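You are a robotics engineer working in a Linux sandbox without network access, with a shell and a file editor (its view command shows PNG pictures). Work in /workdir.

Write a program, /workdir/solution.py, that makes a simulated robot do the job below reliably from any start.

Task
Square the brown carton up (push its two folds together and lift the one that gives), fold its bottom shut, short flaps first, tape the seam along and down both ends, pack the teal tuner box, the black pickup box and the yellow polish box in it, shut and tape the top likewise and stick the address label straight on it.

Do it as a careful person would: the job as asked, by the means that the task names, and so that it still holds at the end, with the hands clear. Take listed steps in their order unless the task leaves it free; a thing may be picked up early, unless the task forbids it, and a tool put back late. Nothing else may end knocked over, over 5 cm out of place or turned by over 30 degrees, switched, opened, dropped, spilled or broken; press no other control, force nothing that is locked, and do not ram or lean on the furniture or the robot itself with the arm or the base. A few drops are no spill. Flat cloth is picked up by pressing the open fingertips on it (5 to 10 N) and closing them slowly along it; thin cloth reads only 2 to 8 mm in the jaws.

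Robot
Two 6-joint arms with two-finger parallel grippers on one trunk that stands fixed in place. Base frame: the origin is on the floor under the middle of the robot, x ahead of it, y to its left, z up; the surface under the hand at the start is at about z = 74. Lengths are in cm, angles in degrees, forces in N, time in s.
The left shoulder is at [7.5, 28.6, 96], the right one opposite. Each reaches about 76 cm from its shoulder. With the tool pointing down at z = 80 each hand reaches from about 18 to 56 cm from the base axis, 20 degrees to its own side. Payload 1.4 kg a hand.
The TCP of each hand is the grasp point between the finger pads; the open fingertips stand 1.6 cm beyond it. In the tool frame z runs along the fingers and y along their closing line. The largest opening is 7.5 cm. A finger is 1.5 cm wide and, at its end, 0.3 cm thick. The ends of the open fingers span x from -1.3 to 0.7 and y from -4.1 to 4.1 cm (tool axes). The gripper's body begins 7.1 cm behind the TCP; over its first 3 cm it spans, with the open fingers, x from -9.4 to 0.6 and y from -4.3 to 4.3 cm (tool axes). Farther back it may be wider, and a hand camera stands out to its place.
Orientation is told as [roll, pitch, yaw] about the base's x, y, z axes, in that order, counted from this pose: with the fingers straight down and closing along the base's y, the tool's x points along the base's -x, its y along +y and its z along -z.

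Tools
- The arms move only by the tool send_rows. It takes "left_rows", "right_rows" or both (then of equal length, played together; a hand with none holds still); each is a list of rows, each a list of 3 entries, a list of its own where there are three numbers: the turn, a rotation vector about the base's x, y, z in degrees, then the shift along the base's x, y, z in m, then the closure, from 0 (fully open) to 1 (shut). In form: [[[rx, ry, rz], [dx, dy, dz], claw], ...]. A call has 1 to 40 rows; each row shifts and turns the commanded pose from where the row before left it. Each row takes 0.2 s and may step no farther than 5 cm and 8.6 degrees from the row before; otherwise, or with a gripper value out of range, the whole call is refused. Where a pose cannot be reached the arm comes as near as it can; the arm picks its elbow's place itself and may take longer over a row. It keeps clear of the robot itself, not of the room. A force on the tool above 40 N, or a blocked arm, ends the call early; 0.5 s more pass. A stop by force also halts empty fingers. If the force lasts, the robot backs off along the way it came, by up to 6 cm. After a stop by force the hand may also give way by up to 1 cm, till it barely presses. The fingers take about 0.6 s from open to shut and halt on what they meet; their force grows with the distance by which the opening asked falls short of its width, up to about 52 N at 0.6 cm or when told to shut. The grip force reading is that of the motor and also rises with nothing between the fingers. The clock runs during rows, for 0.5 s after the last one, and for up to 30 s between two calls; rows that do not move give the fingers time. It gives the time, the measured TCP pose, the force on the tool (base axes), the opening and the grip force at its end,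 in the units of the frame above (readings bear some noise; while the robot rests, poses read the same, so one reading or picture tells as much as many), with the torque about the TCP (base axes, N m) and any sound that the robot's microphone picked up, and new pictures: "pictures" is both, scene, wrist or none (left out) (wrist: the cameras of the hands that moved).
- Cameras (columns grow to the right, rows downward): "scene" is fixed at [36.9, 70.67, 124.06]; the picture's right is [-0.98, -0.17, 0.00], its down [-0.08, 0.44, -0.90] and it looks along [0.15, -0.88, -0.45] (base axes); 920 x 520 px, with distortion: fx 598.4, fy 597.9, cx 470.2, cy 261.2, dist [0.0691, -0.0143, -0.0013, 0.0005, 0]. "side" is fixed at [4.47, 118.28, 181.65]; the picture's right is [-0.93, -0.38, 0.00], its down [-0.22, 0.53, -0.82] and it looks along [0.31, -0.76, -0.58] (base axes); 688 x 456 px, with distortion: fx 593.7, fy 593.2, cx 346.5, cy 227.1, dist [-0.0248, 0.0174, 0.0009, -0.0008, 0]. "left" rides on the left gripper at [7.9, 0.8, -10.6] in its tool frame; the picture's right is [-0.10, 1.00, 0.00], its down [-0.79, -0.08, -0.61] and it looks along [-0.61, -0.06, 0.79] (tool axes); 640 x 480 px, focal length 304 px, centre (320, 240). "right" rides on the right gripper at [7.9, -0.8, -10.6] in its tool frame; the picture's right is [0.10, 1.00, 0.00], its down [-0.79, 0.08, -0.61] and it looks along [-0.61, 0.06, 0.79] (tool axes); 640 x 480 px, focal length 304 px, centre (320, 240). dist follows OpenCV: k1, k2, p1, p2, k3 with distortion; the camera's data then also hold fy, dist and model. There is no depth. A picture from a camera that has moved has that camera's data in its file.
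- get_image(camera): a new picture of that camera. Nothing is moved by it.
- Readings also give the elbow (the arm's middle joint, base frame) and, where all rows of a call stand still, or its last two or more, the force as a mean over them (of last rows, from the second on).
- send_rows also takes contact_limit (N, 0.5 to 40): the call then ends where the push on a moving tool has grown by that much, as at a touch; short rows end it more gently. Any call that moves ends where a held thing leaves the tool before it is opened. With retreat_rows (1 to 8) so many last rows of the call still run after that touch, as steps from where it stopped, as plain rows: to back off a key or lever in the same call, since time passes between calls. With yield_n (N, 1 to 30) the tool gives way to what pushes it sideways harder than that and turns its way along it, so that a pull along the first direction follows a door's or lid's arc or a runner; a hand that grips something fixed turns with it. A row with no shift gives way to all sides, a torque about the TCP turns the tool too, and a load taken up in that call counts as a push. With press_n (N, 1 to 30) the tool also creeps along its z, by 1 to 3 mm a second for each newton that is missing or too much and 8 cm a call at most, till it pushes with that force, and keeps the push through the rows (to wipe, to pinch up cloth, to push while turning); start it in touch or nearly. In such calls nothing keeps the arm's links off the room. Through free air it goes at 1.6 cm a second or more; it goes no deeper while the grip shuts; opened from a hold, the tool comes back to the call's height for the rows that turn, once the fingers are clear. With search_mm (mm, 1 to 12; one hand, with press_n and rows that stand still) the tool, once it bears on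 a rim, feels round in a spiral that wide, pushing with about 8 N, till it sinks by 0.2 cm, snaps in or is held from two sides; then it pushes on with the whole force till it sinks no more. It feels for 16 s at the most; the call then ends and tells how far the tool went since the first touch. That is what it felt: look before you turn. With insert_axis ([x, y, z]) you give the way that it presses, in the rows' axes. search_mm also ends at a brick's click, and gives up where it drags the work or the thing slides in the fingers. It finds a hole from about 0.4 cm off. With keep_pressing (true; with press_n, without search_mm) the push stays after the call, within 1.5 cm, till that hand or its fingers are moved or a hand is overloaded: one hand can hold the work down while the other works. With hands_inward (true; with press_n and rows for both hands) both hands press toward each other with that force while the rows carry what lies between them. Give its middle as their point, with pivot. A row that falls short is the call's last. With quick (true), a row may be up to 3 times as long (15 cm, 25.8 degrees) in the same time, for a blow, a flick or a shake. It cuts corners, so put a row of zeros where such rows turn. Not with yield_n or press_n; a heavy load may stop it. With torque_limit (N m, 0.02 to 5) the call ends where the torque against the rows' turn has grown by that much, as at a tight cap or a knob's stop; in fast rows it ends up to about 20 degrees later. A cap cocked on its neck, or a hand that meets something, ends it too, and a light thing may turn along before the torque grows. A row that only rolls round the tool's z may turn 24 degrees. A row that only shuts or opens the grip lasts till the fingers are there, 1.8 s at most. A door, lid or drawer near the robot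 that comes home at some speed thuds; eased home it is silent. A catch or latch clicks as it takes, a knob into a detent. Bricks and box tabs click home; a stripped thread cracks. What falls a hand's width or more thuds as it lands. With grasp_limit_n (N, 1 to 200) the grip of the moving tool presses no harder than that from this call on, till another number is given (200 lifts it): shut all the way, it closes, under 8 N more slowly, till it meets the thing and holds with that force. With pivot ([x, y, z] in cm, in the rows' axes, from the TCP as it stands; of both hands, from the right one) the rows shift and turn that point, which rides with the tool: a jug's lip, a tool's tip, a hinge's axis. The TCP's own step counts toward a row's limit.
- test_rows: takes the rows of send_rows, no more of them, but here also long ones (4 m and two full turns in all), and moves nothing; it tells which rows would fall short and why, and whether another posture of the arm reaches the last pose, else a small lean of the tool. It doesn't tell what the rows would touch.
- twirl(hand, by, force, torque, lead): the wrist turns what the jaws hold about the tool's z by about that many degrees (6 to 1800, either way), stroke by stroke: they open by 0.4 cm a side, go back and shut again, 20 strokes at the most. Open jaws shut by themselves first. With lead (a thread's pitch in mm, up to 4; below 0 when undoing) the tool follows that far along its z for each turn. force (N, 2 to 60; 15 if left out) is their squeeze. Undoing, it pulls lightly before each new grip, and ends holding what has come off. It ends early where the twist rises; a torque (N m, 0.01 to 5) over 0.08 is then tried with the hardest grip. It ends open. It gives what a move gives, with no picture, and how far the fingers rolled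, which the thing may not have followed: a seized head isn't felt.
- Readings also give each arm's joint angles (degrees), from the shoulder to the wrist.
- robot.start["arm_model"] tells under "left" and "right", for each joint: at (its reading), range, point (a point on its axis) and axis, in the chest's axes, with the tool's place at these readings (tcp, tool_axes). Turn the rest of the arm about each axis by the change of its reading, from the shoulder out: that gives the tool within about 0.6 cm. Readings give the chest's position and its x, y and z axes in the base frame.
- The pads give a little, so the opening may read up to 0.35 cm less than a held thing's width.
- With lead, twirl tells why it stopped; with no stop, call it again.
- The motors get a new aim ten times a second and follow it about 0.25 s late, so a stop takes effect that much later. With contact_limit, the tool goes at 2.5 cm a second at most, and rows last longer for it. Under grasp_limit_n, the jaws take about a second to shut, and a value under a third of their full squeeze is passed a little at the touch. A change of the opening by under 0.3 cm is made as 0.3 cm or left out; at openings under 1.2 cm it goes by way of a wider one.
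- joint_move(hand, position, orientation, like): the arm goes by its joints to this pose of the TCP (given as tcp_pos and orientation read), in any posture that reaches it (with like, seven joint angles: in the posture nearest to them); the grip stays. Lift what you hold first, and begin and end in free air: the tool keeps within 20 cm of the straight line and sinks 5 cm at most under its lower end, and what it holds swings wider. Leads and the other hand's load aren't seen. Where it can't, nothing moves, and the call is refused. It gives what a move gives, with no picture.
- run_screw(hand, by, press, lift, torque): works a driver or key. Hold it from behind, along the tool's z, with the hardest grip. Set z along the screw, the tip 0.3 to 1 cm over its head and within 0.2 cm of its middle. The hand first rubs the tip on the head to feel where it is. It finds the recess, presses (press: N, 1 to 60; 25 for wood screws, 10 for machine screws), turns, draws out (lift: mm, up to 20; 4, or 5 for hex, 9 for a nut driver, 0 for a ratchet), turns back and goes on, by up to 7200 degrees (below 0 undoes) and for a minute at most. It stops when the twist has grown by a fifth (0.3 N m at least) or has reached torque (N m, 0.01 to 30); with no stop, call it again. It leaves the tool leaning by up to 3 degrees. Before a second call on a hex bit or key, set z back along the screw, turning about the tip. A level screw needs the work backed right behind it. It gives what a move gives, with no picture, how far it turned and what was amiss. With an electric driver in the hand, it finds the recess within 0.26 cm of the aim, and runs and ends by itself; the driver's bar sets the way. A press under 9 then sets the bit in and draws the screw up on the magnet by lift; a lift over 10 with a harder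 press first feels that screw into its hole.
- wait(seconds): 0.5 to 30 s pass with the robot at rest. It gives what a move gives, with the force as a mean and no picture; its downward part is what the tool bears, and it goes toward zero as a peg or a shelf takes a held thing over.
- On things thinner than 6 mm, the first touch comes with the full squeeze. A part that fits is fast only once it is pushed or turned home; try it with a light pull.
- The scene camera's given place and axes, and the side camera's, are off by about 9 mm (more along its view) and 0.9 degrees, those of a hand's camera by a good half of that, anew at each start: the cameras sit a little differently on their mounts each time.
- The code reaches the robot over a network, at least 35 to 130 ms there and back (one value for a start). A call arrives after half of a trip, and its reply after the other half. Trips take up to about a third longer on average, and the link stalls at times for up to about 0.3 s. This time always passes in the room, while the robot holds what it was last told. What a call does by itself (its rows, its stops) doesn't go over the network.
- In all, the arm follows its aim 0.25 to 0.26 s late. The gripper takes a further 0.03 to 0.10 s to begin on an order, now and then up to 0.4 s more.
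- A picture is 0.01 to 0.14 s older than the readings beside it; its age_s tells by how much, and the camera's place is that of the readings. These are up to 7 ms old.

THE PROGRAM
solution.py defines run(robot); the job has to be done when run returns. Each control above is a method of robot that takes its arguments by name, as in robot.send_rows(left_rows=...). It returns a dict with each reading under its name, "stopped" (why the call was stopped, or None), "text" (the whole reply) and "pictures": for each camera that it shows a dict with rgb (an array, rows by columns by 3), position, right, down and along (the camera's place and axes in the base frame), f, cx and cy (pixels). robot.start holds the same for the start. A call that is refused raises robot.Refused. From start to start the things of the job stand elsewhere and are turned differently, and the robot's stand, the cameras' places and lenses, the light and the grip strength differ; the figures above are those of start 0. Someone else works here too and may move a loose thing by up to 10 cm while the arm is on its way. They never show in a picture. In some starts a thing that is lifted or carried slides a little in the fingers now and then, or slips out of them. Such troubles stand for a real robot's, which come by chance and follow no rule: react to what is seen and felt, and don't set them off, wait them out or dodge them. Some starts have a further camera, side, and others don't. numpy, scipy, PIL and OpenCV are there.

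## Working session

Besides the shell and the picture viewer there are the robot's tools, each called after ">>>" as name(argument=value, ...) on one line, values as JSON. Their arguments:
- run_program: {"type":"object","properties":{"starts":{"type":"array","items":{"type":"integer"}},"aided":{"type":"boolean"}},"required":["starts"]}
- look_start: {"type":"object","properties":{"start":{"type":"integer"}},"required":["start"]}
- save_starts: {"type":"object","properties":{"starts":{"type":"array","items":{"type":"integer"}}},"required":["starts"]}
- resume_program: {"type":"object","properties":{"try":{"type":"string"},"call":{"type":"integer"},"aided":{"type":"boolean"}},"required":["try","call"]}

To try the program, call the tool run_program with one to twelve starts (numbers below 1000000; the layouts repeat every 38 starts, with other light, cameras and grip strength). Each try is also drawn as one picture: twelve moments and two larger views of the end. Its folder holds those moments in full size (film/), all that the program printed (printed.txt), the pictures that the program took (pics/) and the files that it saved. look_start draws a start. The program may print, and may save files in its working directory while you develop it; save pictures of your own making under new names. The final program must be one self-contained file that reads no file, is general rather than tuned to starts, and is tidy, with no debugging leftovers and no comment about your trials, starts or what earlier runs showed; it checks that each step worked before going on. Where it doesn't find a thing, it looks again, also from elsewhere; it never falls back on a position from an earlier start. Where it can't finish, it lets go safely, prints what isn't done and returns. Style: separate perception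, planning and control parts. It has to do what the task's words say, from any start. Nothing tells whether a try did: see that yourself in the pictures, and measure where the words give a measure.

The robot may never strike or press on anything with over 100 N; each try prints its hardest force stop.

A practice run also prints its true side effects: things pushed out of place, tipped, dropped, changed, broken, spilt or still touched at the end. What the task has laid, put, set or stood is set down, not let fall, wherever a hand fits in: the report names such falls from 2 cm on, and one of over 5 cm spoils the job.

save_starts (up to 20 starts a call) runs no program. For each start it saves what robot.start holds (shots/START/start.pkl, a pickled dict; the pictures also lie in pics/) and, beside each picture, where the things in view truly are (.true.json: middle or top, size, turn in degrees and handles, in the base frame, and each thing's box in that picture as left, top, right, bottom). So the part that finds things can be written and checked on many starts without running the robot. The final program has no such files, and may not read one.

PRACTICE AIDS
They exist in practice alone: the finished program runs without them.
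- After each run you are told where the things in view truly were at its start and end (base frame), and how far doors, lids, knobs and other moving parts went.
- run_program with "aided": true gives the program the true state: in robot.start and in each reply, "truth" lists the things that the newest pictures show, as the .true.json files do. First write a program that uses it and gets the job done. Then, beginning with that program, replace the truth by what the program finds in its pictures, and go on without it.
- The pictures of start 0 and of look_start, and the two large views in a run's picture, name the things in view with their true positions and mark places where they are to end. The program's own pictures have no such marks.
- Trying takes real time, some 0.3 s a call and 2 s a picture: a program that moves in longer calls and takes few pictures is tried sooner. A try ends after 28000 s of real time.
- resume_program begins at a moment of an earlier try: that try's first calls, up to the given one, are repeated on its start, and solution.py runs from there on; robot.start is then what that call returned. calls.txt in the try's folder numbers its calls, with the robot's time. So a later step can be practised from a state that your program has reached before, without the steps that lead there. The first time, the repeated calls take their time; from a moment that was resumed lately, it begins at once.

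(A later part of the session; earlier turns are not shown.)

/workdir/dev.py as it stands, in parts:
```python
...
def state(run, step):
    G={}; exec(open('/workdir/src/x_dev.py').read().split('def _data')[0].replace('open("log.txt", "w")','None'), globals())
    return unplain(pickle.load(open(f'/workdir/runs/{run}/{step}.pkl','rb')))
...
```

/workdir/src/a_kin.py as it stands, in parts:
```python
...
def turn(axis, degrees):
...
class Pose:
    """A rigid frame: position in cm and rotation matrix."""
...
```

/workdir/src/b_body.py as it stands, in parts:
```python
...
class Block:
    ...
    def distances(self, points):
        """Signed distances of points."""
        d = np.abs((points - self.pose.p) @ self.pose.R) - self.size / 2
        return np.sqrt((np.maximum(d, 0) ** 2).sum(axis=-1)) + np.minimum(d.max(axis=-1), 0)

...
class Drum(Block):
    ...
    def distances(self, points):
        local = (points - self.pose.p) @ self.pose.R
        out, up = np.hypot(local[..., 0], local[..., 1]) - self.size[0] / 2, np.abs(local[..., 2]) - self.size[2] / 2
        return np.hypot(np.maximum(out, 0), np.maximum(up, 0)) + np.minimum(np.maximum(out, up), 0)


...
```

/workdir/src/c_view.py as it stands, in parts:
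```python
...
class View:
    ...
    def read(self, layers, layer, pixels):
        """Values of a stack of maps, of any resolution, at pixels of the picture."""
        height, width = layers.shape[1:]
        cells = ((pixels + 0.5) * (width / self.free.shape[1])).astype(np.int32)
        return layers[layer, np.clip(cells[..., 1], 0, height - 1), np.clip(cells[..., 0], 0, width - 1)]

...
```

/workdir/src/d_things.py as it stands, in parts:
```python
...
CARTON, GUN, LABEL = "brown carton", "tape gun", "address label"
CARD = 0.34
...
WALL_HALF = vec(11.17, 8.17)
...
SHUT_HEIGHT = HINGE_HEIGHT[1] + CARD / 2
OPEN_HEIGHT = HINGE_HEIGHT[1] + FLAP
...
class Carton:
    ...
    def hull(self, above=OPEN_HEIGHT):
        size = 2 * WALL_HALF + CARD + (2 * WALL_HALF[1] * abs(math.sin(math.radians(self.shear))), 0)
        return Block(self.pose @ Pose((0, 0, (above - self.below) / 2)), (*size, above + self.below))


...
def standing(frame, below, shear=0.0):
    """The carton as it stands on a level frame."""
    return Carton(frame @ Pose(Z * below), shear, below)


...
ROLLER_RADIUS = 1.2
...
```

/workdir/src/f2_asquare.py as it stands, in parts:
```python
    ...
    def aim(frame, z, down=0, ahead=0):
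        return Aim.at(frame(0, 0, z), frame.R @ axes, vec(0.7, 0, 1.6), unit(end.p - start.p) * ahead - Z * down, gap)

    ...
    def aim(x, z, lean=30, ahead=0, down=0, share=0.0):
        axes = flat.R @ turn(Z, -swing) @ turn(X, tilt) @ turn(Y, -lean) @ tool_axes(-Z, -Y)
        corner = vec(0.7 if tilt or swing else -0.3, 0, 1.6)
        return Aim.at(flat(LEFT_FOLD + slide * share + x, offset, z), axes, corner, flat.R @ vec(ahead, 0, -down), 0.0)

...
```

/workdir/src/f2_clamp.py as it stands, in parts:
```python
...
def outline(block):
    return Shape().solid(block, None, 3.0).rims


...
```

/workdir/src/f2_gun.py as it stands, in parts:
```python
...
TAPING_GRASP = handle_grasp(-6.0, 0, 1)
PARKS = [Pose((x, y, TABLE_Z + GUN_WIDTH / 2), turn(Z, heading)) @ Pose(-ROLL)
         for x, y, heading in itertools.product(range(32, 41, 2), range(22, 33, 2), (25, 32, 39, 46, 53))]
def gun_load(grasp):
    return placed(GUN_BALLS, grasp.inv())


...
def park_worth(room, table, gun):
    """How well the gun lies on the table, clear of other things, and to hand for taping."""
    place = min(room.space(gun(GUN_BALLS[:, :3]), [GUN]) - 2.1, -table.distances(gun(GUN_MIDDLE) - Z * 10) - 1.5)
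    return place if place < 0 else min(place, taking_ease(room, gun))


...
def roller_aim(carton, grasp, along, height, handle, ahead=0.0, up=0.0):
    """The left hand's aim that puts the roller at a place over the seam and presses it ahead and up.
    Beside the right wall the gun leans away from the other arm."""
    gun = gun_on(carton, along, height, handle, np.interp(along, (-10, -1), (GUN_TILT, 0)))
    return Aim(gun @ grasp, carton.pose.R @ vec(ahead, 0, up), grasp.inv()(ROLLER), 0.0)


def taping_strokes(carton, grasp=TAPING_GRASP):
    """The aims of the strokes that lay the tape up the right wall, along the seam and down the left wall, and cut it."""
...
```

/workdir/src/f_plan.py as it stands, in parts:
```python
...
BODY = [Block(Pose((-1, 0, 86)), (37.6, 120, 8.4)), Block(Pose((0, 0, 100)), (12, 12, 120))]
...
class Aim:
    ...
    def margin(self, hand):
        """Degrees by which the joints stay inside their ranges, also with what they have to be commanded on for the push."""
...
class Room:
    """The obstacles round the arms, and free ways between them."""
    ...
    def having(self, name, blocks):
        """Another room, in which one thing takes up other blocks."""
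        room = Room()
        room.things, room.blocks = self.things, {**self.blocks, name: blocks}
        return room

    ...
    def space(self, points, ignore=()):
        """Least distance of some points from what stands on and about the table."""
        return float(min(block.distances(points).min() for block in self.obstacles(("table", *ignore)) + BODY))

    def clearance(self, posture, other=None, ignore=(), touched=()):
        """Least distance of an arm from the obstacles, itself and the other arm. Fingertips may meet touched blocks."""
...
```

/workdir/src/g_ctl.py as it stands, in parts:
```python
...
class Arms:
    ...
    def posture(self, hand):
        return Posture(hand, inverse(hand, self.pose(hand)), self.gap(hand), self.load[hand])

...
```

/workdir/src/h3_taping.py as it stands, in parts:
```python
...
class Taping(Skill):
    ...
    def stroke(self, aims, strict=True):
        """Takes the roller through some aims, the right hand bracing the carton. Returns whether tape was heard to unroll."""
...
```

```bash
cd /workdir && cat > /tmp/t.py <<'EOF'
exec(open('/workdir/dev.py').read())
S=state('096_start59','square_up'); room=Room(); room.blocks=S['room']['blocks']; table=S['eyes']['table']
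end=WALL_HALF[0] + CARD / 2 + ROLLER_RADIUS
def body(aim):
    p=aim.posture('left',gun_load(TAPING_GRASP)); d=BODY[0].distances(p.outline[:,:3])-p.outline[:,3]; return round(d.min(),1), int(d.argmin()), round(aim.margin('left'))
for x,y,h in ((39.4,3.8,35),(38.5,2,43),(41,2,38),(39,0,46)):
    c=standing(Pose((x,y,74),turn(Z,h)),SHUT_HEIGHT); print((x,y,h))
    for out in (3,2,1.3,0.6,0):
        print('  out',out,[body(roller_aim(c,TAPING_GRASP,-end-out,z,88)) for z in (0.6,3,5,7,9)], [body(roller_aim(c,TAPING_GRASP,-end-out,0.6,a)) for a in (94,100)])
EOF
python3 /tmp/t.py; cat > /tmp/t2.py <<'EOF'
exec(open('/workdir/dev.py').read())
for run in ('096_start59','096_start72','090_start66'):
    S=state(run,'square_up'); room=Room(); room.blocks=S['room']['blocks']; table=S['eyes']['table']
    def parts(frame):
        cartons = [standing(frame, below) for below in (OPEN_HEIGHT, SHUT_HEIGHT)]
        sp=room.space(outline(cartons[0].hull()), [CARTON]) - 1
        if sp<0: return np.array([-9]*4)
        aims = [aim for carton in cartons for n,stroke in taping_strokes(carton).items() for aim in (stroke[1:] if n=='near' else stroke)]
        then = room.having(CARTON, [cartons[0].hull(SHUT_HEIGHT)])
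        cl=[room.clearance(aim.posture("left", gun_load(TAPING_GRASP)), ignore=(GUN, CARTON, "table")) for aim in aims]
        return np.array([min(cl), sp, max(park_worth(then, table, gun) for gun in PARKS) + 0.5, min(a.margin('left') for a in aims)/4]).round(1)
    res=[(parts(Pose((x,y,74),turn(Z,h))),(x,y,h)) for x in (38.5,39.5,40.5,41.5) for y in (-4,-1,2) for h in (38,42,46,50)]
    print(run)
    for p,k in sorted(res,key=lambda r:-r[0].min())[:8]: print('  ',k,p)
EOF
python3 /tmp/t2.py
```

```text
(39.4, 3.8, 35)
  out 3 [(np.float64(-1.7), 323, 11), (np.float64(-0.9), 321, 15), (np.float64(0.5), 321, 18), (np.float64(2.3), 321, 21), (np.float64(4.0), 319, 24)] [(np.float64(-2.6), 323, 9), (np.float64(-3.4), 323, 6)]
  out 2 [(np.float64(-1.0), 323, 11), (np.float64(-0.1), 321, 15), (np.float64(0.9), 321, 18), (np.float64(2.6), 321, 21), (np.float64(4.5), 319, 24)] [(np.float64(-1.8), 323, 9), (np.float64(-2.5), 323, 6)]
  out 1.3 [(np.float64(-0.4), 323, 11), (np.float64(0.5), 321, 15), (np.float64(1.3), 321, 17), (np.float64(2.9), 321, 20), (np.float64(4.7), 321, 24)] [(np.float64(-1.2), 323, 9), (np.float64(-2.0), 282, 6)]
  out 0.6 [(np.float64(0.1), 290, 11), (np.float64(1.0), 321, 14), (np.float64(1.8), 321, 17), (np.float64(3.2), 321, 20), (np.float64(4.9), 321, 24)] [(np.float64(-0.7), 323, 9), (np.float64(-1.5), 282, 6)]
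  out 0 [(np.float64(0.1), 290, 11), (np.float64(1.5), 321, 14), (np.float64(2.2), 321, 17), (np.float64(3.5), 321, 20), (np.float64(5.2), 321, 23)] [(np.float64(-0.4), 290, 9), (np.float64(-1.1), 290, 6)]
(38.5, 2, 43)
  out 3 [(np.float64(-1.0), 283, 11), (np.float64(0.0), 321, 19), (np.float64(1.0), 321, 25), (np.float64(2.7), 321, 30), (np.float64(4.4), 319, 33)] [(np.float64(-1.5), 323, 10), (np.float64(-2.2), 282, 8)]
  out 2 [(np.float64(-1.0), 282, 11), (np.float64(0.8), 321, 19), (np.float64(1.5), 321, 25), (np.float64(3.0), 321, 29), (np.float64(4.8), 321, 32)] [(np.float64(-1.5), 282, 9), (np.float64(-2.2), 282, 8)]
  out 1.3 [(np.float64(-0.9), 282, 11), (np.float64(1.3), 321, 19), (np.float64(2.0), 321, 25), (np.float64(3.3), 321, 28), (np.float64(5.0), 321, 31)] [(np.float64(-1.5), 282, 9), (np.float64(-2.2), 282, 8)]
  out 0.6 [(np.float64(-0.4), 282, 11), (np.float64(1.4), 282, 19), (np.float64(2.4), 321, 25), (np.float64(3.7), 321, 28), (np.float64(5.3), 321, 31)] [(np.float64(-1.2), 282, 9), (np.float64(-1.9), 282, 8)]
  out 0 [(np.float64(0.0), 282, 11), (np.float64(1.4), 282, 19), (np.float64(2.8), 321, 25), (np.float64(4.0), 321, 27), (np.float64(5.5), 321, 30)] [(np.float64(-0.7), 282, 9), (np.float64(-1.4), 282, 7)]
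(41, 2, 38)
  out 3 [(np.float64(-0.0), 282, 11), (np.float64(1.3), 321, 20), (np.float64(2.0), 321, 25), (np.float64(3.4), 321, 27), (np.float64(5.1), 321, 30)] [(np.float64(-0.9), 282, 10), (np.float64(-1.6), 282, 8)]
  out 2 [(np.float64(0.1), 290, 11), (np.float64(1.6), 282, 20), (np.float64(2.7), 321, 24), (np.float64(3.9), 321, 27), (np.float64(5.5), 321, 30)] [(np.float64(-0.4), 290, 10), (np.float64(-1.1), 290, 8)]
  out 1.3 [(np.float64(0.3), 290, 11), (np.float64(1.9), 282, 20), (np.float64(3.2), 321, 24), (np.float64(4.3), 321, 26), (np.float64(5.8), 321, 29)] [(np.float64(-0.4), 290, 10), (np.float64(-1.1), 290, 8)]
  out 0.6 [(np.float64(0.8), 290, 11), (np.float64(2.3), 282, 20), (np.float64(3.7), 321, 23), (np.float64(4.7), 321, 26), (np.float64(6.1), 321, 29)] [(np.float64(-0.1), 290, 10), (np.float64(-1.0), 290, 7)]
  out 0 [(np.float64(1.3), 290, 11), (np.float64(2.7), 282, 20), (np.float64(4.1), 321, 23), (np.float64(5.1), 321, 26), (np.float64(6.4), 321, 29)] [(np.float64(0.4), 290, 10), (np.float64(-0.5), 290, 7)]
(39, 0, 46)
  out 3 [(np.float64(-1.0), 282, 12), (np.float64(1.3), 321, 19), (np.float64(2.0), 321, 25), (np.float64(3.4), 321, 30), (np.float64(5.0), 321, 36)] [(np.float64(-1.5), 282, 12), (np.float64(-2.2), 282, 11)]
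  out 2 [(np.float64(-0.7), 282, 12), (np.float64(1.4), 283, 19), (np.float64(2.6), 321, 25), (np.float64(3.8), 321, 30), (np.float64(5.4), 321, 36)] [(np.float64(-1.4), 282, 11), (np.float64(-2.0), 282, 11)]
  out 1.3 [(np.float64(-0.2), 282, 12), (np.float64(1.4), 282, 19), (np.float64(3.0), 321, 25), (np.float64(4.2), 321, 31), (np.float64(5.7), 321, 36)] [(np.float64(-0.9), 282, 11), (np.float64(-1.5), 282, 10)]
  out 0.6 [(np.float64(0.1), 291, 12), (np.float64(1.5), 282, 19), (np.float64(3.4), 282, 25), (np.float64(4.5), 321, 31), (np.float64(6.0), 321, 36)] [(np.float64(-0.4), 290, 11), (np.float64(-1.1), 290, 10)]
  out 0 [(np.float64(0.1), 290, 12), (np.float64(1.6), 282, 19), (np.float64(3.5), 282, 25), (np.float64(4.9), 321, 31), (np.float64(6.2), 321, 36)] [(np.float64(-0.4), 290, 11), (np.float64(-1.1), 290, 10)]
096_start59
   (39.5, 2, 50) [1.1 0.7 1.6 2.5]
   (39.5, -1, 50) [1.1 0.6 2.1 3. ]
   (39.5, 2, 46) [1.  0.5 1.6 2.4]
   (39.5, -4, 50) [1.1 0.4 2.7 3.6]
   (39.5, -1, 46) [1.  0.3 2.3 2.8]
   (39.5, -4, 46) [1.  0.2 3.  3.3]
   (39.5, -4, 42) [-0.2  0.   3.2  3.1]
   (39.5, -1, 42) [-0.2  0.2  2.4  2.7]
096_start72
   (40.5, -4, 50) [1.9 2.1 3.9 3.7]
   (40.5, -1, 50) [1.9 1.8 3.8 3.1]
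   (40.5, -4, 46) [1.6 2.  3.9 3.5]
   (40.5, -1, 46) [1.6 1.7 3.9 2.9]
   (40.5, 2, 50) [1.9 1.5 3.  2.6]
   (40.5, -4, 42) [1.4 2.  3.9 3.2]
   (40.5, 2, 46) [1.6 1.4 3.4 2.5]
   (40.5, -1, 42) [1.3 1.7 3.9 2.8]
090_start66
   (40.5, -4, 50) [1.9 2.8 3.3 3.7]
   (40.5, -1, 50) [1.9 2.1 2.8 3.1]
   (41.5, -4, 50) [2.2 1.9 3.3 3.8]
   (40.5, -1, 46) [1.6 2.1 3.  2.9]
   (40.5, 2, 42) [1.4 1.5 1.7 2.4]
   (40.5, 2, 46) [1.6 1.4 1.7 2.5]
   (40.5, 2, 50) [1.9 1.4 1.7 2.6]
   (41.5, -1, 46) [1.4 1.3 3.3 3. ]
```

```bash
cd /workdir && wc -l src/*.py && cat b.sh && cat build.sh && cat ed.py
```

```text
   159 src/a_kin.py
    94 src/b_body.py
   183 src/c_calib.py
   101 src/c_view.py
   107 src/d_things.py
   104 src/e_fit.py
   210 src/e_things.py
   125 src/f2_asquare.py
   155 src/f2_boxes.py
   160 src/f2_clamp.py
   137 src/f2_flaps.py
   126 src/f2_gun.py
   217 src/f_plan.py
   224 src/g_ctl.py
   173 src/g_eyes.py
   218 src/h1_carton.py
    96 src/h2_folding.py
   132 src/h3_taping.py
   171 src/h4_packing.py
   124 src/h9_job.py
   112 src/x_dev.py
  3128 total
#!/bin/bash
cd /workdir; ./build.sh src/a_kin.py src/b_body.py src/c_calib.py src/c_view.py src/d_things.py src/e_fit.py src/e_things.py src/f_plan.py src/f2_*.py src/g_ctl.py src/g_eyes.py src/h[0-9]_*.py src/x_dev.py "$@"
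#!/bin/bash
# build.sh files... -> solution.py
cd /workdir; cat "$@" > solution.py; python3 -m py_compile solution.py
def sub(path, old, new, n=1):
    path = '/workdir/src/' + path + '.py' if '/' not in path and '.' not in path else path
    s = open(path).read(); assert s.count(old) >= 1, (path, old[:80]); open(path, 'w').write(s.replace(old, new) if n == 0 else s.replace(old, new, n))
def between(path, a, b, new):
    path = '/workdir/src/' + path + '.py'
    s = open(path).read(); i = s.index(a); j = s.index(b, i) if b else len(s); open(path, 'w').write(s[:i] + new + s[j:])
def app(path, new): open('/workdir/src/' + path + '.py', 'a').write(new)
```

```bash
cd /workdir && cat src/h4_packing.py src/h9_job.py
```

```text
# ---------------------------------------------------------------- control: the boxes and the label

BOX_GRIP = 25.0
LABEL_GAP = (0.01, 0.14)


class Packing(Skill):
    """Puts the boxes into the carton with the right hand."""

    way_out = way_back = ()

    def pack(self, name):
        """Takes a box from the table into the carton, unless it is there."""
        eyes = self.eyes
        for attempt in range(10):
            if name not in eyes.places:
                return
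            self.arms.rest("left")
            left = self.arms.posture("left")
            task = plan_berths(self.room, eyes.carton, eyes.flaps, name, left), name, eyes.places[name], left
            plan = plan_packing(self.room, *task)
            if not plan and attempt < 6 and self.nudge(name, plan_nudge(self.room, eyes.table, *task)):
                continue
            plan = plan or plan_packing(self.room, *task, least=0.1)
            if not plan:
                raise Trouble(f"the hand has no room to take the {name}")
            grasp, pick, berth = plan
            self.way_back = pick
            try:
                if self.pick_up(name, grasp, pick):
                    self.put_in(name, berth)
            except Halted:
                self.recover(name)
        raise Trouble(f"the hand does not get the {name} into the carton")

    def nudge(self, name, plan):
        """Slides a box out of a tight place, if there is a plan for that."""
        if plan:
            stages, there = plan
            self.arms.travel("right", stages["above"][0])
            if self.eyes.stays(name, "right"):
                for stage, pace in DRAG_PACES:
                    self.arms.move({"right": stages[stage]}, pace)
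                self.eyes.note(name, there)
                self.eyes.refresh(name, "right")
        return bool(plan)

    def holds(self, name):
        return -0.6 < self.arms.gap("right") - self.room.size(name)[1] < 0.9

    def pick_up(self, name, grasp, aims):
        arms = self.arms
        arms.travel("right", aims[0])
        if not self.eyes.stays(name, "right"):
            return False
        arms.move({"right": aims[1]}, 1.2)
        arms.settle("right")
        arms.grip("right", 0.0, grasp_limit_n=BOX_GRIP)
        if not self.holds(name):
            if abs(arms.gap("right") - self.room.size(name)[2]) < 0.3:
                self.eyes.tip(name)
            self.let_go(aims)
            return False
        self.room.blocks.pop(name)
        arms.load["right"] = placed(box_balls(self.room.size(name)), grasp.inv())
        arms.move({"right": aims[2].changed(gap=0.0)}, 1.5)
        return True

    def let_go(self, pick):
        self.arms.unload("right")
        self.arms.move({"right": pick[1]}, rest=2)
        self.arms.move({"right": pick[0]}, 1.5)

    def put_in(self, name, aims):
        arms, down = self.arms, [aim.changed(gap=0.0) for aim in aims[:5]]
        arms.travel("right", down[0])
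        self.way_out = aims[2::-1]
        for aim in down[:4]:
            arms.move({"right": aim}, 1.5)
            if not self.holds(name) or np.linalg.norm(arms.miss("right")) > 1.2:
                raise Halted(f"the {name} does not go into the carton")
            arms.settle("right", within=0.25)
        arms.move({"right": down[4].changed(push=-Z * 3)}, 0.5)
        arms.unload("right")
        self.eyes.forget(name)
        arms.grip("right", aims[5].gap + 0.2)
        arms.move({"right": aims[5:]}, 1.5)
        self.way_out = ()

    def back_out(self):
        """Draws the hand out of the carton by the way that it went in, and sets a box that it still holds back on the table."""
        arms = self.arms
        for aim in self.way_out:
            if aim.place[2] > arms.place("right")[2]:
                arms.move({"right": aim.changed(gap=None)}, 1.2)
        self.way_out = ()
        if arms.load["right"] is not None and arms.gap("right") > 3:
            arms.travel("right", self.way_back[2].changed(gap=0.0))
            arms.move({"right": self.way_back[1].changed(gap=0.0)}, 1.0)
            self.let_go(self.way_back)

    def recover(self, name):
        """Finds the box and the carton again after a mishap. A box that was lost over the carton's opening lies in it."""
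        arms, eyes = self.arms, self.eyes
        if arms.gap("right") < 1.0:
            arms.unload("right")
        lost = arms.load["right"] is None and name not in self.room.blocks
        if lost and eyes.carton.hull(40).distances(arms.pose("right").p) < -2.5:
            eyes.forget(name)
        if not self.way_out:
            arms.come_off("right")
        self.back_out()
        if name in eyes.places:
            eyes.locate(name, [eyes.look_at("right", eyes.places[name].p, 26)])
        eyes.standing(UPRIGHT)


class Labelling(Skill):
    """Peels the label off its feeder with the right hand and sticks it on the carton with both."""

    def peel(self):
        """Takes the label by its free end; jaws that meet nothing, or the feeder's lip, try again farther in or out."""
        arms, eyes, deeper = self.arms, self.eyes, 0.0
        for _ in range(7):
            style, aims, spot = plan_label(self.room, eyes.carton, eyes.places[LABEL] @ Pose(X * deeper), arms.posture("left"))
            arms.travel("right", aims[0])
            if not eyes.stays(LABEL, "right"):
                continue
            arms.settle("right")
            arms.move({"right": aims[1]}, 0.8)
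            arms.settle("right")
            arms.grip("right", 0.0, grasp_limit_n=FULL_GRIP)
            if not self.holds():
                deeper += 0.6 if arms.gap("right") < LABEL_GAP[0] else -0.8
                arms.move({"right": aims[1]}, rest=2)
                arms.move({"right": aims[0]}, 1.0)
                continue
            arms.move({"right": aims[2]}, 0.5)
            arms.move({"right": aims[3]}, 0.8)
            if not self.holds():
                raise Trouble("it has slipped out of the jaws")
            arms.load["right"] = placed(LABEL_BALLS, label_grasp(20, *style).inv())
            return style, spot
        raise Trouble("the hand does not get hold of it")

    def holds(self):
        return LABEL_GAP[0] < self.arms.gap("right") < LABEL_GAP[1]

    def lay(self, style, spot):
        arms = self.arms
        lay, dabs = plan_laying(self.room, self.eyes.carton, spot, style)
        arms.travel("right", lay[0])
        arms.settle("right")
        arms.load["right"] = None
        arms.move({"right": lay[1:4]}, 0.8)
        arms.travel("left", dabs[0].away(Z * 2))
        arms.settle("left")
        arms.move({"left": dabs[:5]}, 0.8)
        arms.move({"right": lay[4]}, rest=2)
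        arms.move({"right": lay[5]}, 0.6)
        arms.move({"right": lay[6], "left": dabs[5]}, 1.5)
        arms.rest("right")

    def press(self, spot):
        arms = self.arms
        dabs = self.room.choose("left", dab_options(spot, sum(DAB_ROWS, [])), arms.posture("right"), ignore=[CARTON])
        arms.travel("left", dabs[0].away(Z))
        arms.settle("left")
        arms.move({"left": dabs + [dabs[-1].away(Z * 4)]}, 0.8)


# ---------------------------------------------------------------- the job

class Job:
    def __init__(self, robot):
        self.eyes = Eyes(Arms(robot, Room()))
        self.arms, self.room = self.eyes.arms, self.eyes.room
        self.squaring, self.carrying, self.folding = Squaring(self.eyes), Carrying(self.eyes), Folding(self.eyes)
        self.taping, self.packing, self.labelling = Taping(self.eyes), Packing(self.eyes), Labelling(self.eyes)
        self.bench = self.gun_home = self.taped = None

    def do(self, step, tries=3):
        """Does a step; after a mishap the hands let go, and it is begun again from what is seen then."""
        for attempt in range(tries):
            try:
                return step(again=attempt > 0)
            except Exception:
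                self.let_go()
                if attempt == tries - 1:
                    raise

    def let_go(self):
        """Takes the hands clear of the work, and sets down what they carry."""
        arms = self.arms
        with contextlib.suppress(Trouble):
            self.packing.back_out()
        for hand in SIDE:
            arms.come_off(hand)
        for hand in ("right", "left") * 2:
            try:
                if hand == "left" and arms.load[hand] is not None:
                    self.taping.lay_down()
                arms.rest(hand)
            except Trouble:
                arms.come_off(hand)

    def look_round(self, again):
        self.eyes.survey()
        self.bench, self.gun_home = plan_work_place(self.room, self.eyes.table), self.eyes.places[GUN]

    def square_up(self, again):
        self.squaring.true_up(self.squaring.square() if CARTON in self.eyes.places else self.eyes.frame)

    def stand_up(self, again):
        eyes = self.eyes
        if again:
            eyes.inspect(standing_forms(OPEN_HEIGHT, UPRIGHT) + LYING_FORMS, eyes.frame.toward(self.bench, 0.5))
        if not eyes.carton.stands:
            self.carrying.stand_up(self.bench)
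        self.carrying.shift(self.bench)

    def fold(self, again):
        if again:
            self.eyes.standing(*FLAP_STATES)
            if self.eyes.flaps[1].max() < BENT:
                self.carrying.shift(self.bench)
        self.folding.fold()

    def tape(self, again):
        if again:
            self.eyes.standing(HALF_SHUT, SHUT)
            self.carrying.lift_to(self.bench, HALF_SHUT, SHUT)
            if GUN not in self.room.blocks:
                self.eyes.note(GUN, self.eyes.seek(GUN))
        else:
            self.arms.sounds.clear()
            self.taped = np.zeros(sum(TAPE_CELLS), bool)
        aside = self.folding.hold_down("rip" in self.arms.sounds)
        first, last = self.taping.tape(aside)
        self.taping.lay_down()
        self.taped = self.eyes.tape(self.taped | np.repeat((first, False, last), TAPE_CELLS))
        if not self.taped.all():
            raise Trouble("the tape does not lie along the whole seam and down both ends")

    def turn_over(self, again):
        if again:
            self.eyes.inspect(TURNING_FORMS, self.bench)
        if self.eyes.carton.below == OPEN_HEIGHT:
            self.carrying.turn_over(self.bench)
        self.carrying.shift(self.bench)

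    def pack(self, again):
        if again:
            self.eyes.standing(UPRIGHT)
        for name in BOXES:
            self.packing.pack(name)
        self.eyes.standing(UPRIGHT)
        self.carrying.lift_to(self.bench, UPRIGHT)

    def label(self, again):
        eyes, labelling = self.eyes, self.labelling
        spot = None
        if again:
            eyes.standing(SHUT)
            spot = eyes.label()
        if spot is None:
            self.arms.rest("left")
            style, spot = labelling.peel()
            labelling.lay(style, spot)
        labelling.press(spot)
        spot = eyes.label()
        if spot is None or abs(wrap(spot.yaw - eyes.carton.pose.yaw, 180)) > 8:
            raise Trouble("the label does not lie straight on the carton")

    def tidy_up(self, again):
        self.taping.swing([self.gun_home])
        for hand in SIDE:
            self.arms.rest(hand)


def run(robot):
    job = Job(robot)
    steps = [("finding the things", job.look_round), ("squaring the carton up", job.square_up), ("standing it on end", job.stand_up),
             ("folding its bottom", job.fold), ("taping its bottom", job.tape), ("turning it over", job.turn_over),
             ("packing the boxes", job.pack), ("folding its top", job.fold), ("taping its top", job.tape),
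             ("sticking the label on", job.label), ("putting the tape gun back", job.tidy_up)]
    for k, (name, step) in enumerate(steps):
        try:
            job.do(step)
        except Exception as trouble:
            print(f"Stopped while {name}: {trouble}. Not done: {', '.join(name for name, _ in steps[k:])}.")
            return
    print("The carton is packed, taped and labelled.")
```

```bash
cd /workdir && cat src/f_plan.py src/f2_gun.py
```

```text
# ---------------------------------------------------------------- planning: room for the arms

JOINT_STIFFNESS = vec(330, 380, 400, 18, 11.5, 11.5)
JOINT_GIVE = np.degrees(1 / JOINT_STIFFNESS) + GEAR_GIVE
BODY = [Block(Pose((-1, 0, 86)), (37.6, 120, 8.4)), Block(Pose((0, 0, 100)), (12, 12, 120))]
WAY_LOW, WAY_HIGH = vec(-90, -50, 30, -85, 6, -114), vec(130, 114, 171, 85, 174, 114)


class Trouble(Exception):
    """A step could not be done."""


class Halted(Trouble):
    """An arm was stopped, or lost what it held."""


class Aim:
    """Where a tool is to be, with what force one of its points is to push there, and how wide its jaws stand."""

    def __init__(self, pose, push=(0, 0, 0), point=FINGERTIP, gap=None):
        self.pose, self.push, self.point, self.gap = pose, np.array(push, float), np.array(point, float), gap

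    @classmethod
    def at(cls, place, axes, point=FINGERTIP, push=(0, 0, 0), gap=None):
        return cls(Pose(place - axes @ point, axes), push, point, gap)

    @property
    def place(self):
        return self.pose(self.point)

    def changed(self, **parts):
        return Aim(**{**vars(self), **parts})

    def away(self, shift):
        """The same aim, shifted and pushing on nothing."""
        return self.changed(pose=self.pose.shifted(shift), push=(0, 0, 0))

    def closed_on_point(self, gap):
        """The same aim with the jaws narrower, the finger that has its point staying in place."""
        return Aim.at(self.place, self.pose.R, self.point - Y * np.sign(self.point[1]) * (self.gap - gap) / 2, self.push, gap)

    def toward(self, other, s):
        def between(a, b):
            return a + s * (b - a)

        gap = other.gap if self.gap is None or other.gap is None else between(self.gap, other.gap)
        return Aim.at(between(self.place, other.place), self.pose.toward(other.pose, s).R, between(self.point, other.point),
                      between(self.push, other.push), gap)

    def posture(self, hand, load=None):
        return Posture(hand, inverse(hand, self.pose), self.gap or 0.0, load)

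    def margin(self, hand):
        """Degrees by which the joints stay inside their ranges, also with what they have to be commanded on for the push."""
        margin = joint_margin(hand, self.pose)
        if margin < 0 or not self.push.any():
            return margin
        q = inverse(hand, self.pose)
        q = q + joint_torques(hand, q, self.push, self.place) * JOINT_GIVE
        return min(margin, (q - JOINT_LOW).min() + 3, (JOINT_HIGH - q).min() + 3)


def mirrored(hand, x, y, z, roll, pitch, yaw, gap=None):
    """An aim that is given for the right hand, for either hand."""
    s = -SIDE[hand]
    return Aim(Pose((x, s * y, z), from_rpy((s * roll, pitch, s * yaw))), gap=gap)


REST = {hand: mirrored(hand, 30, -32, 104, 0, -20, 0) for hand in SIDE}


class Room:
    """The obstacles round the arms, and free ways between them."""

    def __init__(self):
        self.blocks = {"table": [Block(Pose((60, 0, TABLE_Z - 20)), (200, 200, 40))]}
        self.things, self.random = dict(THINGS), np.random.default_rng(0)

    def put(self, name, pose):
        self.blocks[name] = [block.on(pose) for block in self.things[name].blocks]

    def size(self, name):
        """Length, width and height of a box as it lies."""
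        return self.things[name].blocks[0].size

    def tipped(self, name):
        """A box that has rolled on to its next face."""
        return box_thing(name, self.size(name)[[0, 2, 1]])

    def having(self, name, blocks):
        """Another room, in which one thing takes up other blocks."""
        room = Room()
        room.things, room.blocks = self.things, {**self.blocks, name: blocks}
        return room

    def bound(self, table, leaflet, gun):
        """Notes the wall at the table's right end, the instruction board, and the other work that lies beyond the tape gun."""
        near, right, _ = table.corners()[0]
        beyond = Pose((near + 33, gun.p[1] + 59, TABLE_Z))
        self.blocks["surroundings"] = [Block(Pose((50, right - 21, 100)), (200, 40, 200)), Block(beyond, (66, 100, 8)),
                                       Block(leaflet @ LEAFLET.pose @ Pose(X * 3), LEAFLET.size + X * 6),
                                       Block(beyond @ LEAFLET.pose @ Pose(X * 3), (6, 100, 30))]

    def obstacles(self, ignore=()):
        return [block for name, blocks in self.blocks.items() if name not in ignore for block in blocks]

    def space(self, points, ignore=()):
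        """Least distance of some points from what stands on and about the table."""
        return float(min(block.distances(points).min() for block in self.obstacles(("table", *ignore)) + BODY))

    def clearance(self, posture, other=None, ignore=(), touched=()):
        """Least distance of an arm from the obstacles, itself and the other arm. Fingertips may meet touched blocks."""
        points, radii = posture.outline[:, :3], posture.outline[:, 3]
        gaps = [(block.distances(points) - radii).min() for block in self.obstacles(ignore)]
        body = min((block.distances(points) - radii).min() for block in BODY)
        gaps.append(min(body + 1.0, 8 * body + 1.0))
        for block in touched:
            distances = block.distances(points) - radii
            distances[:len(FINGER_TAPER)] = np.where(FINGER_TAPER > 10, 10, distances[:len(FINGER_TAPER)] * FINGER_TAPER)
            gaps.append(distances.min())
        gaps.append(ball_gap(posture.front, posture.upper_arm) - 1.5)
        if other is not None:
            gaps.append(ball_gap(posture.bulk, other.bulk))
        return float(min(gaps))

    def ease(self, hand, aim, other=None, load=None, ignore=(), touched=()):
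        """How well an arm takes an aim: its clearance in cm, or less where a joint nears its end."""
        reach = aim.margin(hand) / 5
        if reach < 0.6:
            return reach - 5
        room = self.clearance(aim.posture(hand, load), other, ignore, touched)
        return min(reach, room, 3.0) + 0.05 * min(reach, 7.0) + 0.05 * min(room, 6.0)

    def rank(self, hand, options, others=None, load=None, ignore=(), touched=None, least=0.8, enough=4.0):
        """Of options (penalty, aims in a list or in named stages) the one that the arm takes with most ease: that ease and its aims."""
        best, chosen = -math.inf, (-math.inf, None)
        for penalty, stages in options:
            worst, aims = enough, sum(stages.values(), []) if isinstance(stages, dict) else stages
            for k in sorted(range(len(aims)), key=lambda k: -abs(2 * k - len(aims))):
                if worst - penalty <= best or worst < least:
                    break
                other = others[k] if isinstance(others, list) else others
                worst = min(worst, self.ease(hand, aims[k], other, load, ignore, touched[k] if touched else ()))
            if worst - penalty > best and worst >= least:
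                best, chosen = worst - penalty, (worst, stages)
        return chosen

    def choose(self, hand, options, *others, **conditions):
        aims = self.rank(hand, options, *others, **conditions)[1]
        if aims is None:
            raise Trouble(f"the {hand} hand has no room to work")
        return aims

    def route(self, hand, start, goal, gap, other, load=None, ignore=()):
        """Joint angles of the corners of a free way from start to goal; it keeps a margin, less so near its ends,
        and a wider one from the other arm."""
        def room_at(q):
            posture = Posture(hand, q, gap, load)
            return vec(self.clearance(posture, None, ignore), ball_gap(posture.bulk, other.bulk) * 0.45)

        def free(a, b, margin):
            count = int(np.abs(b - a).max() / 3) + 1
            for k in sorted(range(1, count + 1), key=lambda k: -(k & -k)):
                q = a + (b - a) * k / count
                if (room_at(q) < np.minimum(margin, np.minimum(*(have + margin / 30 * np.abs(q - end).max() for end, have in ends)))).any():
                    return False
            return True

        ends = [(q, room_at(q) - 0.2) for q in (start, goal)]
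        for margin in (2.5, 1.4, 0.6):
            way = self.explore(hand, start, goal, functools.partial(free, margin=margin))
            if way:
                return way
        raise Trouble(f"no free way for the {hand} arm")

    def explore(self, hand, start, goal, free):
        """Grows a tree of free steps from each end till they meet."""
        if free(start, goal):
            return [goal]
        trees = [[(start, None)], [(goal, None)]]
        for attempt in range(1000):
            tree, facing = trees[attempt % 2], trees[1 - attempt % 2]
            if attempt % 4 < 2:
                node = tree[self.random.integers(len(tree))]
                target = inverse(hand, forward(hand, node[0]).shifted(self.random.normal((0, 0, 5), 4)))
            else:
                target = start + (goal - start) * self.random.random() + self.random.normal(size=6) * (15 + attempt / 20)
                node = min(tree, key=lambda item: np.linalg.norm(item[0] - target))
                target = node[0] + (target - node[0]) * self.random.choice((0.3, 1.0))
            if (np.clip(target, WAY_LOW, WAY_HIGH) != target).any() or not free(node[0], target):
                continue
            tree.append((target, node))
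            nearest = min(facing, key=lambda item: np.linalg.norm(item[0] - target))
            if free(target, nearest[0]):
                way = self.branch(tree[-1])[::-1] + self.branch(nearest)
                return self.shortened(way[::-1] if attempt % 2 else way, free)[1:]
        return None

    @staticmethod
    def branch(node):
        return [node[0]] + (Room.branch(node[1]) if node[1] else [])

    @staticmethod
    def shortened(way, free):
        for _ in range(5):
            k = 1
            while k < len(way) - 1:
                nearer = (2 * way[k] + way[k - 1] + way[k + 1]) / 4
                if free(way[k - 1], way[k + 1]):
                    del way[k]
                    continue
                if free(way[k - 1], nearer) and free(nearer, way[k + 1]):
                    way[k] = nearer
                k += 1
        return way


# ---------------------------------------------------------------- planning: the tape gun

def handle_grasp(along, pitch, camera):
    """The tool's pose in the gun's frame, with the hand's camera toward the nose (1) or the handle's end (-1)."""
    return Pose((along, HANDLE_Y, -0.5), tool_axes(turn(Y, -pitch) @ -Z, X * camera))


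TAPE_FORCE = 8.0
GUN_TILT = 7.0
TAPING_GRASP = handle_grasp(-6.0, 0, 1)
PARKS = [Pose((x, y, TABLE_Z + GUN_WIDTH / 2), turn(Z, heading)) @ Pose(-ROLL)
         for x, y, heading in itertools.product(range(32, 41, 2), range(22, 33, 2), (25, 32, 39, 46, 53))]


def gun_load(grasp):
    return placed(GUN_BALLS, grasp.inv())


def swing_poses(start, goal, count=6):
    """Poses of the lying gun on the way from one pose to another, turning about its roll."""
    hub = Pose(ROLL)
    return [(start @ hub).toward(goal @ hub, k / (count - 1)) @ hub.inv() for k in range(count)]


def swing_options(poses):
    for along, pitch in itertools.product((-7.5, -9.0, -10.5), (20, 10, 0, -10, -20, -30)):
        aims = [Aim(pose @ handle_grasp(along, pitch, -1), gap=0.0) for pose in poses]
        first, last = aims[0].changed(gap=6.0), aims[-1].changed(gap=6.0)
        yield abs(pitch) / 40 + abs(along + 9) / 10, [first.away(Z * 6), first] + aims + [last, last.away(Z * 6)]


def plan_swing(room, start, goals, other):
    """The left hand's aims that drag the lying gun to the first of some poses that it can be brought to."""
    for goal in goals:
        poses = swing_poses(start, goal)
        if min(room.space(pose(GUN_BALLS[:, :3]), [GUN]) for pose in poses[1:]) < 2.0:
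            continue
        touched = [[block.on(pose) for block in GUN_BLOCKS[:2]] for pose in poses[:1] * 2 + poses + poses[-1:] * 2]
        aims = room.rank("left", swing_options(poses), other, ignore=(GUN, "table"), touched=touched, least=0.1, enough=2.0)[1]
        if aims:
            return aims, goal
    raise Trouble("there is no room to turn the tape gun")


def taking_aims(gun, grasp=TAPING_GRASP):
    around = Aim(gun @ grasp, gap=6.0)
    return [around.away(Z * 6), around]


def taking_ease(room, gun):
    return min(room.ease("left", aim, ignore=(GUN, "table")) for aim in taking_aims(gun))


def park_worth(room, table, gun):
    """How well the gun lies on the table, clear of other things, and to hand for taping."""
    place = min(room.space(gun(GUN_BALLS[:, :3]), [GUN]) - 2.1, -table.distances(gun(GUN_MIDDLE) - Z * 10) - 1.5)
    return place if place < 0 else min(place, taking_ease(room, gun))


def plan_parks(room, table):
    """The poses in which the gun may lie for the left hand to take it up for taping, the best first."""
    return sorted(PARKS, key=lambda gun: np.linalg.norm(gun(ROLL)[:2] - (36, 28)) / 30 - park_worth(room, table, gun))[:12]


def gun_on(carton, along, height, handle, tilt):
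    """The gun with its roller at a place over the seam, its handle raised by an angle from the way it goes and tilted to the left."""
    nose = turn(Y, -handle) @ -X
    axes = carton.pose.R @ turn(X, -tilt) @ np.column_stack([nose, np.cross(Y, nose), Y])
    return Pose(carton.pose(along, 0, height) - axes @ ROLLER, axes)


def roller_aim(carton, grasp, along, height, handle, ahead=0.0, up=0.0):
    """The left hand's aim that puts the roller at a place over the seam and presses it ahead and up.
    Beside the right wall the gun leans away from the other arm."""
    gun = gun_on(carton, along, height, handle, np.interp(along, (-10, -1), (GUN_TILT, 0)))
    return Aim(gun @ grasp, carton.pose.R @ vec(ahead, 0, up), grasp.inv()(ROLLER), 0.0)


def taping_strokes(carton, grasp=TAPING_GRASP):
    """The aims of the strokes that lay the tape up the right wall, along the seam and down the left wall, and cut it."""
    end, top, press = WALL_HALF[0] + CARD / 2 + ROLLER_RADIUS, SHUT_HEIGHT + ROLLER_RADIUS, TAPE_FORCE
    strokes = {"near": [(-end - 3, 0.6, 88), (-end - 0.6, 0.6, 88)],
               "start": [(-end, 0.6, 88, press)],
               "up": [(-end, 0.2, 88, press), (-end, 4.4, 88, press)],
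               "over": [(-end - 0.4, 4.4, 88), (-end - 0.4, top + 1.5, 88), (-9.3, top + 1.2, 88)],
               "land": [(-9.3, top, 88), (-9.3, top, 88, 0, -press)],
               "on": [(-6.8, top, 86, 0, -press - 1)],
               "along": [(-1, top, 68, 0, -press - 1), (5, top, 52, 0, -press), (9.9, top, 42, 0, -press)],
               "beyond": [(9.9, top + 0.7, 42), (end + 0.9, top + 0.7, 38), (end + 0.8, 4.2, 36)],
               "meet": [(end, 4.2, 36), (end, 4.2, 36, -press)],
               "down": [(end, 0.3, 36, -press)],
               "cut": [(end, -0.7, 38, -4), (end, -0.7, 58, -4), (end + 3, -0.2, 52)],
               "cut again": [(end + 0.5, 0.3, 46), (end, 0.3, 46, -5), (end, 0.3, 62, -5), (end + 3, 0.3, 52)]}
    return {name: [roller_aim(carton, grasp, *station) for station in stations] for name, stations in strokes.items()}


def plan_hold(room, carton, far):
    """The right hand's aims that hold the flaps down and those that make way, clear of the left hand's strokes with the gun."""
    strokes = taping_strokes(carton)
    if min(aim.margin("left") for aims in strokes.values() for aim in aims) < 3:
        raise Trouble("the carton stands where it cannot be taped")
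    early, late = (Sweep([aim.posture("left", gun_load(TAPING_GRASP)) for name in names for aim in strokes[name]])
                   for names in (("near", "up", "over", "on"), ("along", "beyond", "down", "cut")))
    waiting, conditions = strokes["on"][-1].posture("left", gun_load(TAPING_GRASP)), dict(ignore=[CARTON], least=0.5, enough=3.0)
    stations = hold_stations(far)
    touched = [carton.blocks(90, np.add(angles, 8)) for _, angles, _ in stations[:1] + stations + stations[-1:]]
    hold = room.choose("right", hold_options(carton, stations), [None] * len(stations) + [early, waiting], touched=touched, **conditions)
    return hold[:-1], hold[-1:] + room.choose("right", aside_options(carton, hold[-1]), [waiting, waiting, late], **conditions)


WORK_PLACES = ((41, 2, 38), (43.5, -1, 38), (41, -1, 38), (43.5, 2, 41), (41, 5, 39), (43.5, -4, 36), (38.5, 2, 43), (38.5, 5, 43))


def plan_work_place(room, table):
    """The level frame at which the carton is folded and taped: well on the table, with room to take the gun and for its strokes."""
    def worth(frame):
        cartons = [standing(frame, below) for below in (OPEN_HEIGHT, SHUT_HEIGHT)]
        aims = [aim for carton in cartons for stroke in taping_strokes(carton).values() for aim in stroke]
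        then = room.having(CARTON, [cartons[0].hull(SHUT_HEIGHT)])
        return min(min(room.clearance(aim.posture("left", gun_load(TAPING_GRASP)), ignore=(GUN, CARTON, "table")) for aim in aims),
                   room.space(outline(cartons[0].hull()), [CARTON]) - 1, -table.distances(frame.p - Z * 19) - 8.5,
                   max(park_worth(then, table, gun) for gun in PARKS) + 0.5, 2.0)

    return max((Pose((x, y, TABLE_Z), turn(Z, heading)) for x, y, heading in WORK_PLACES), key=worth)
```

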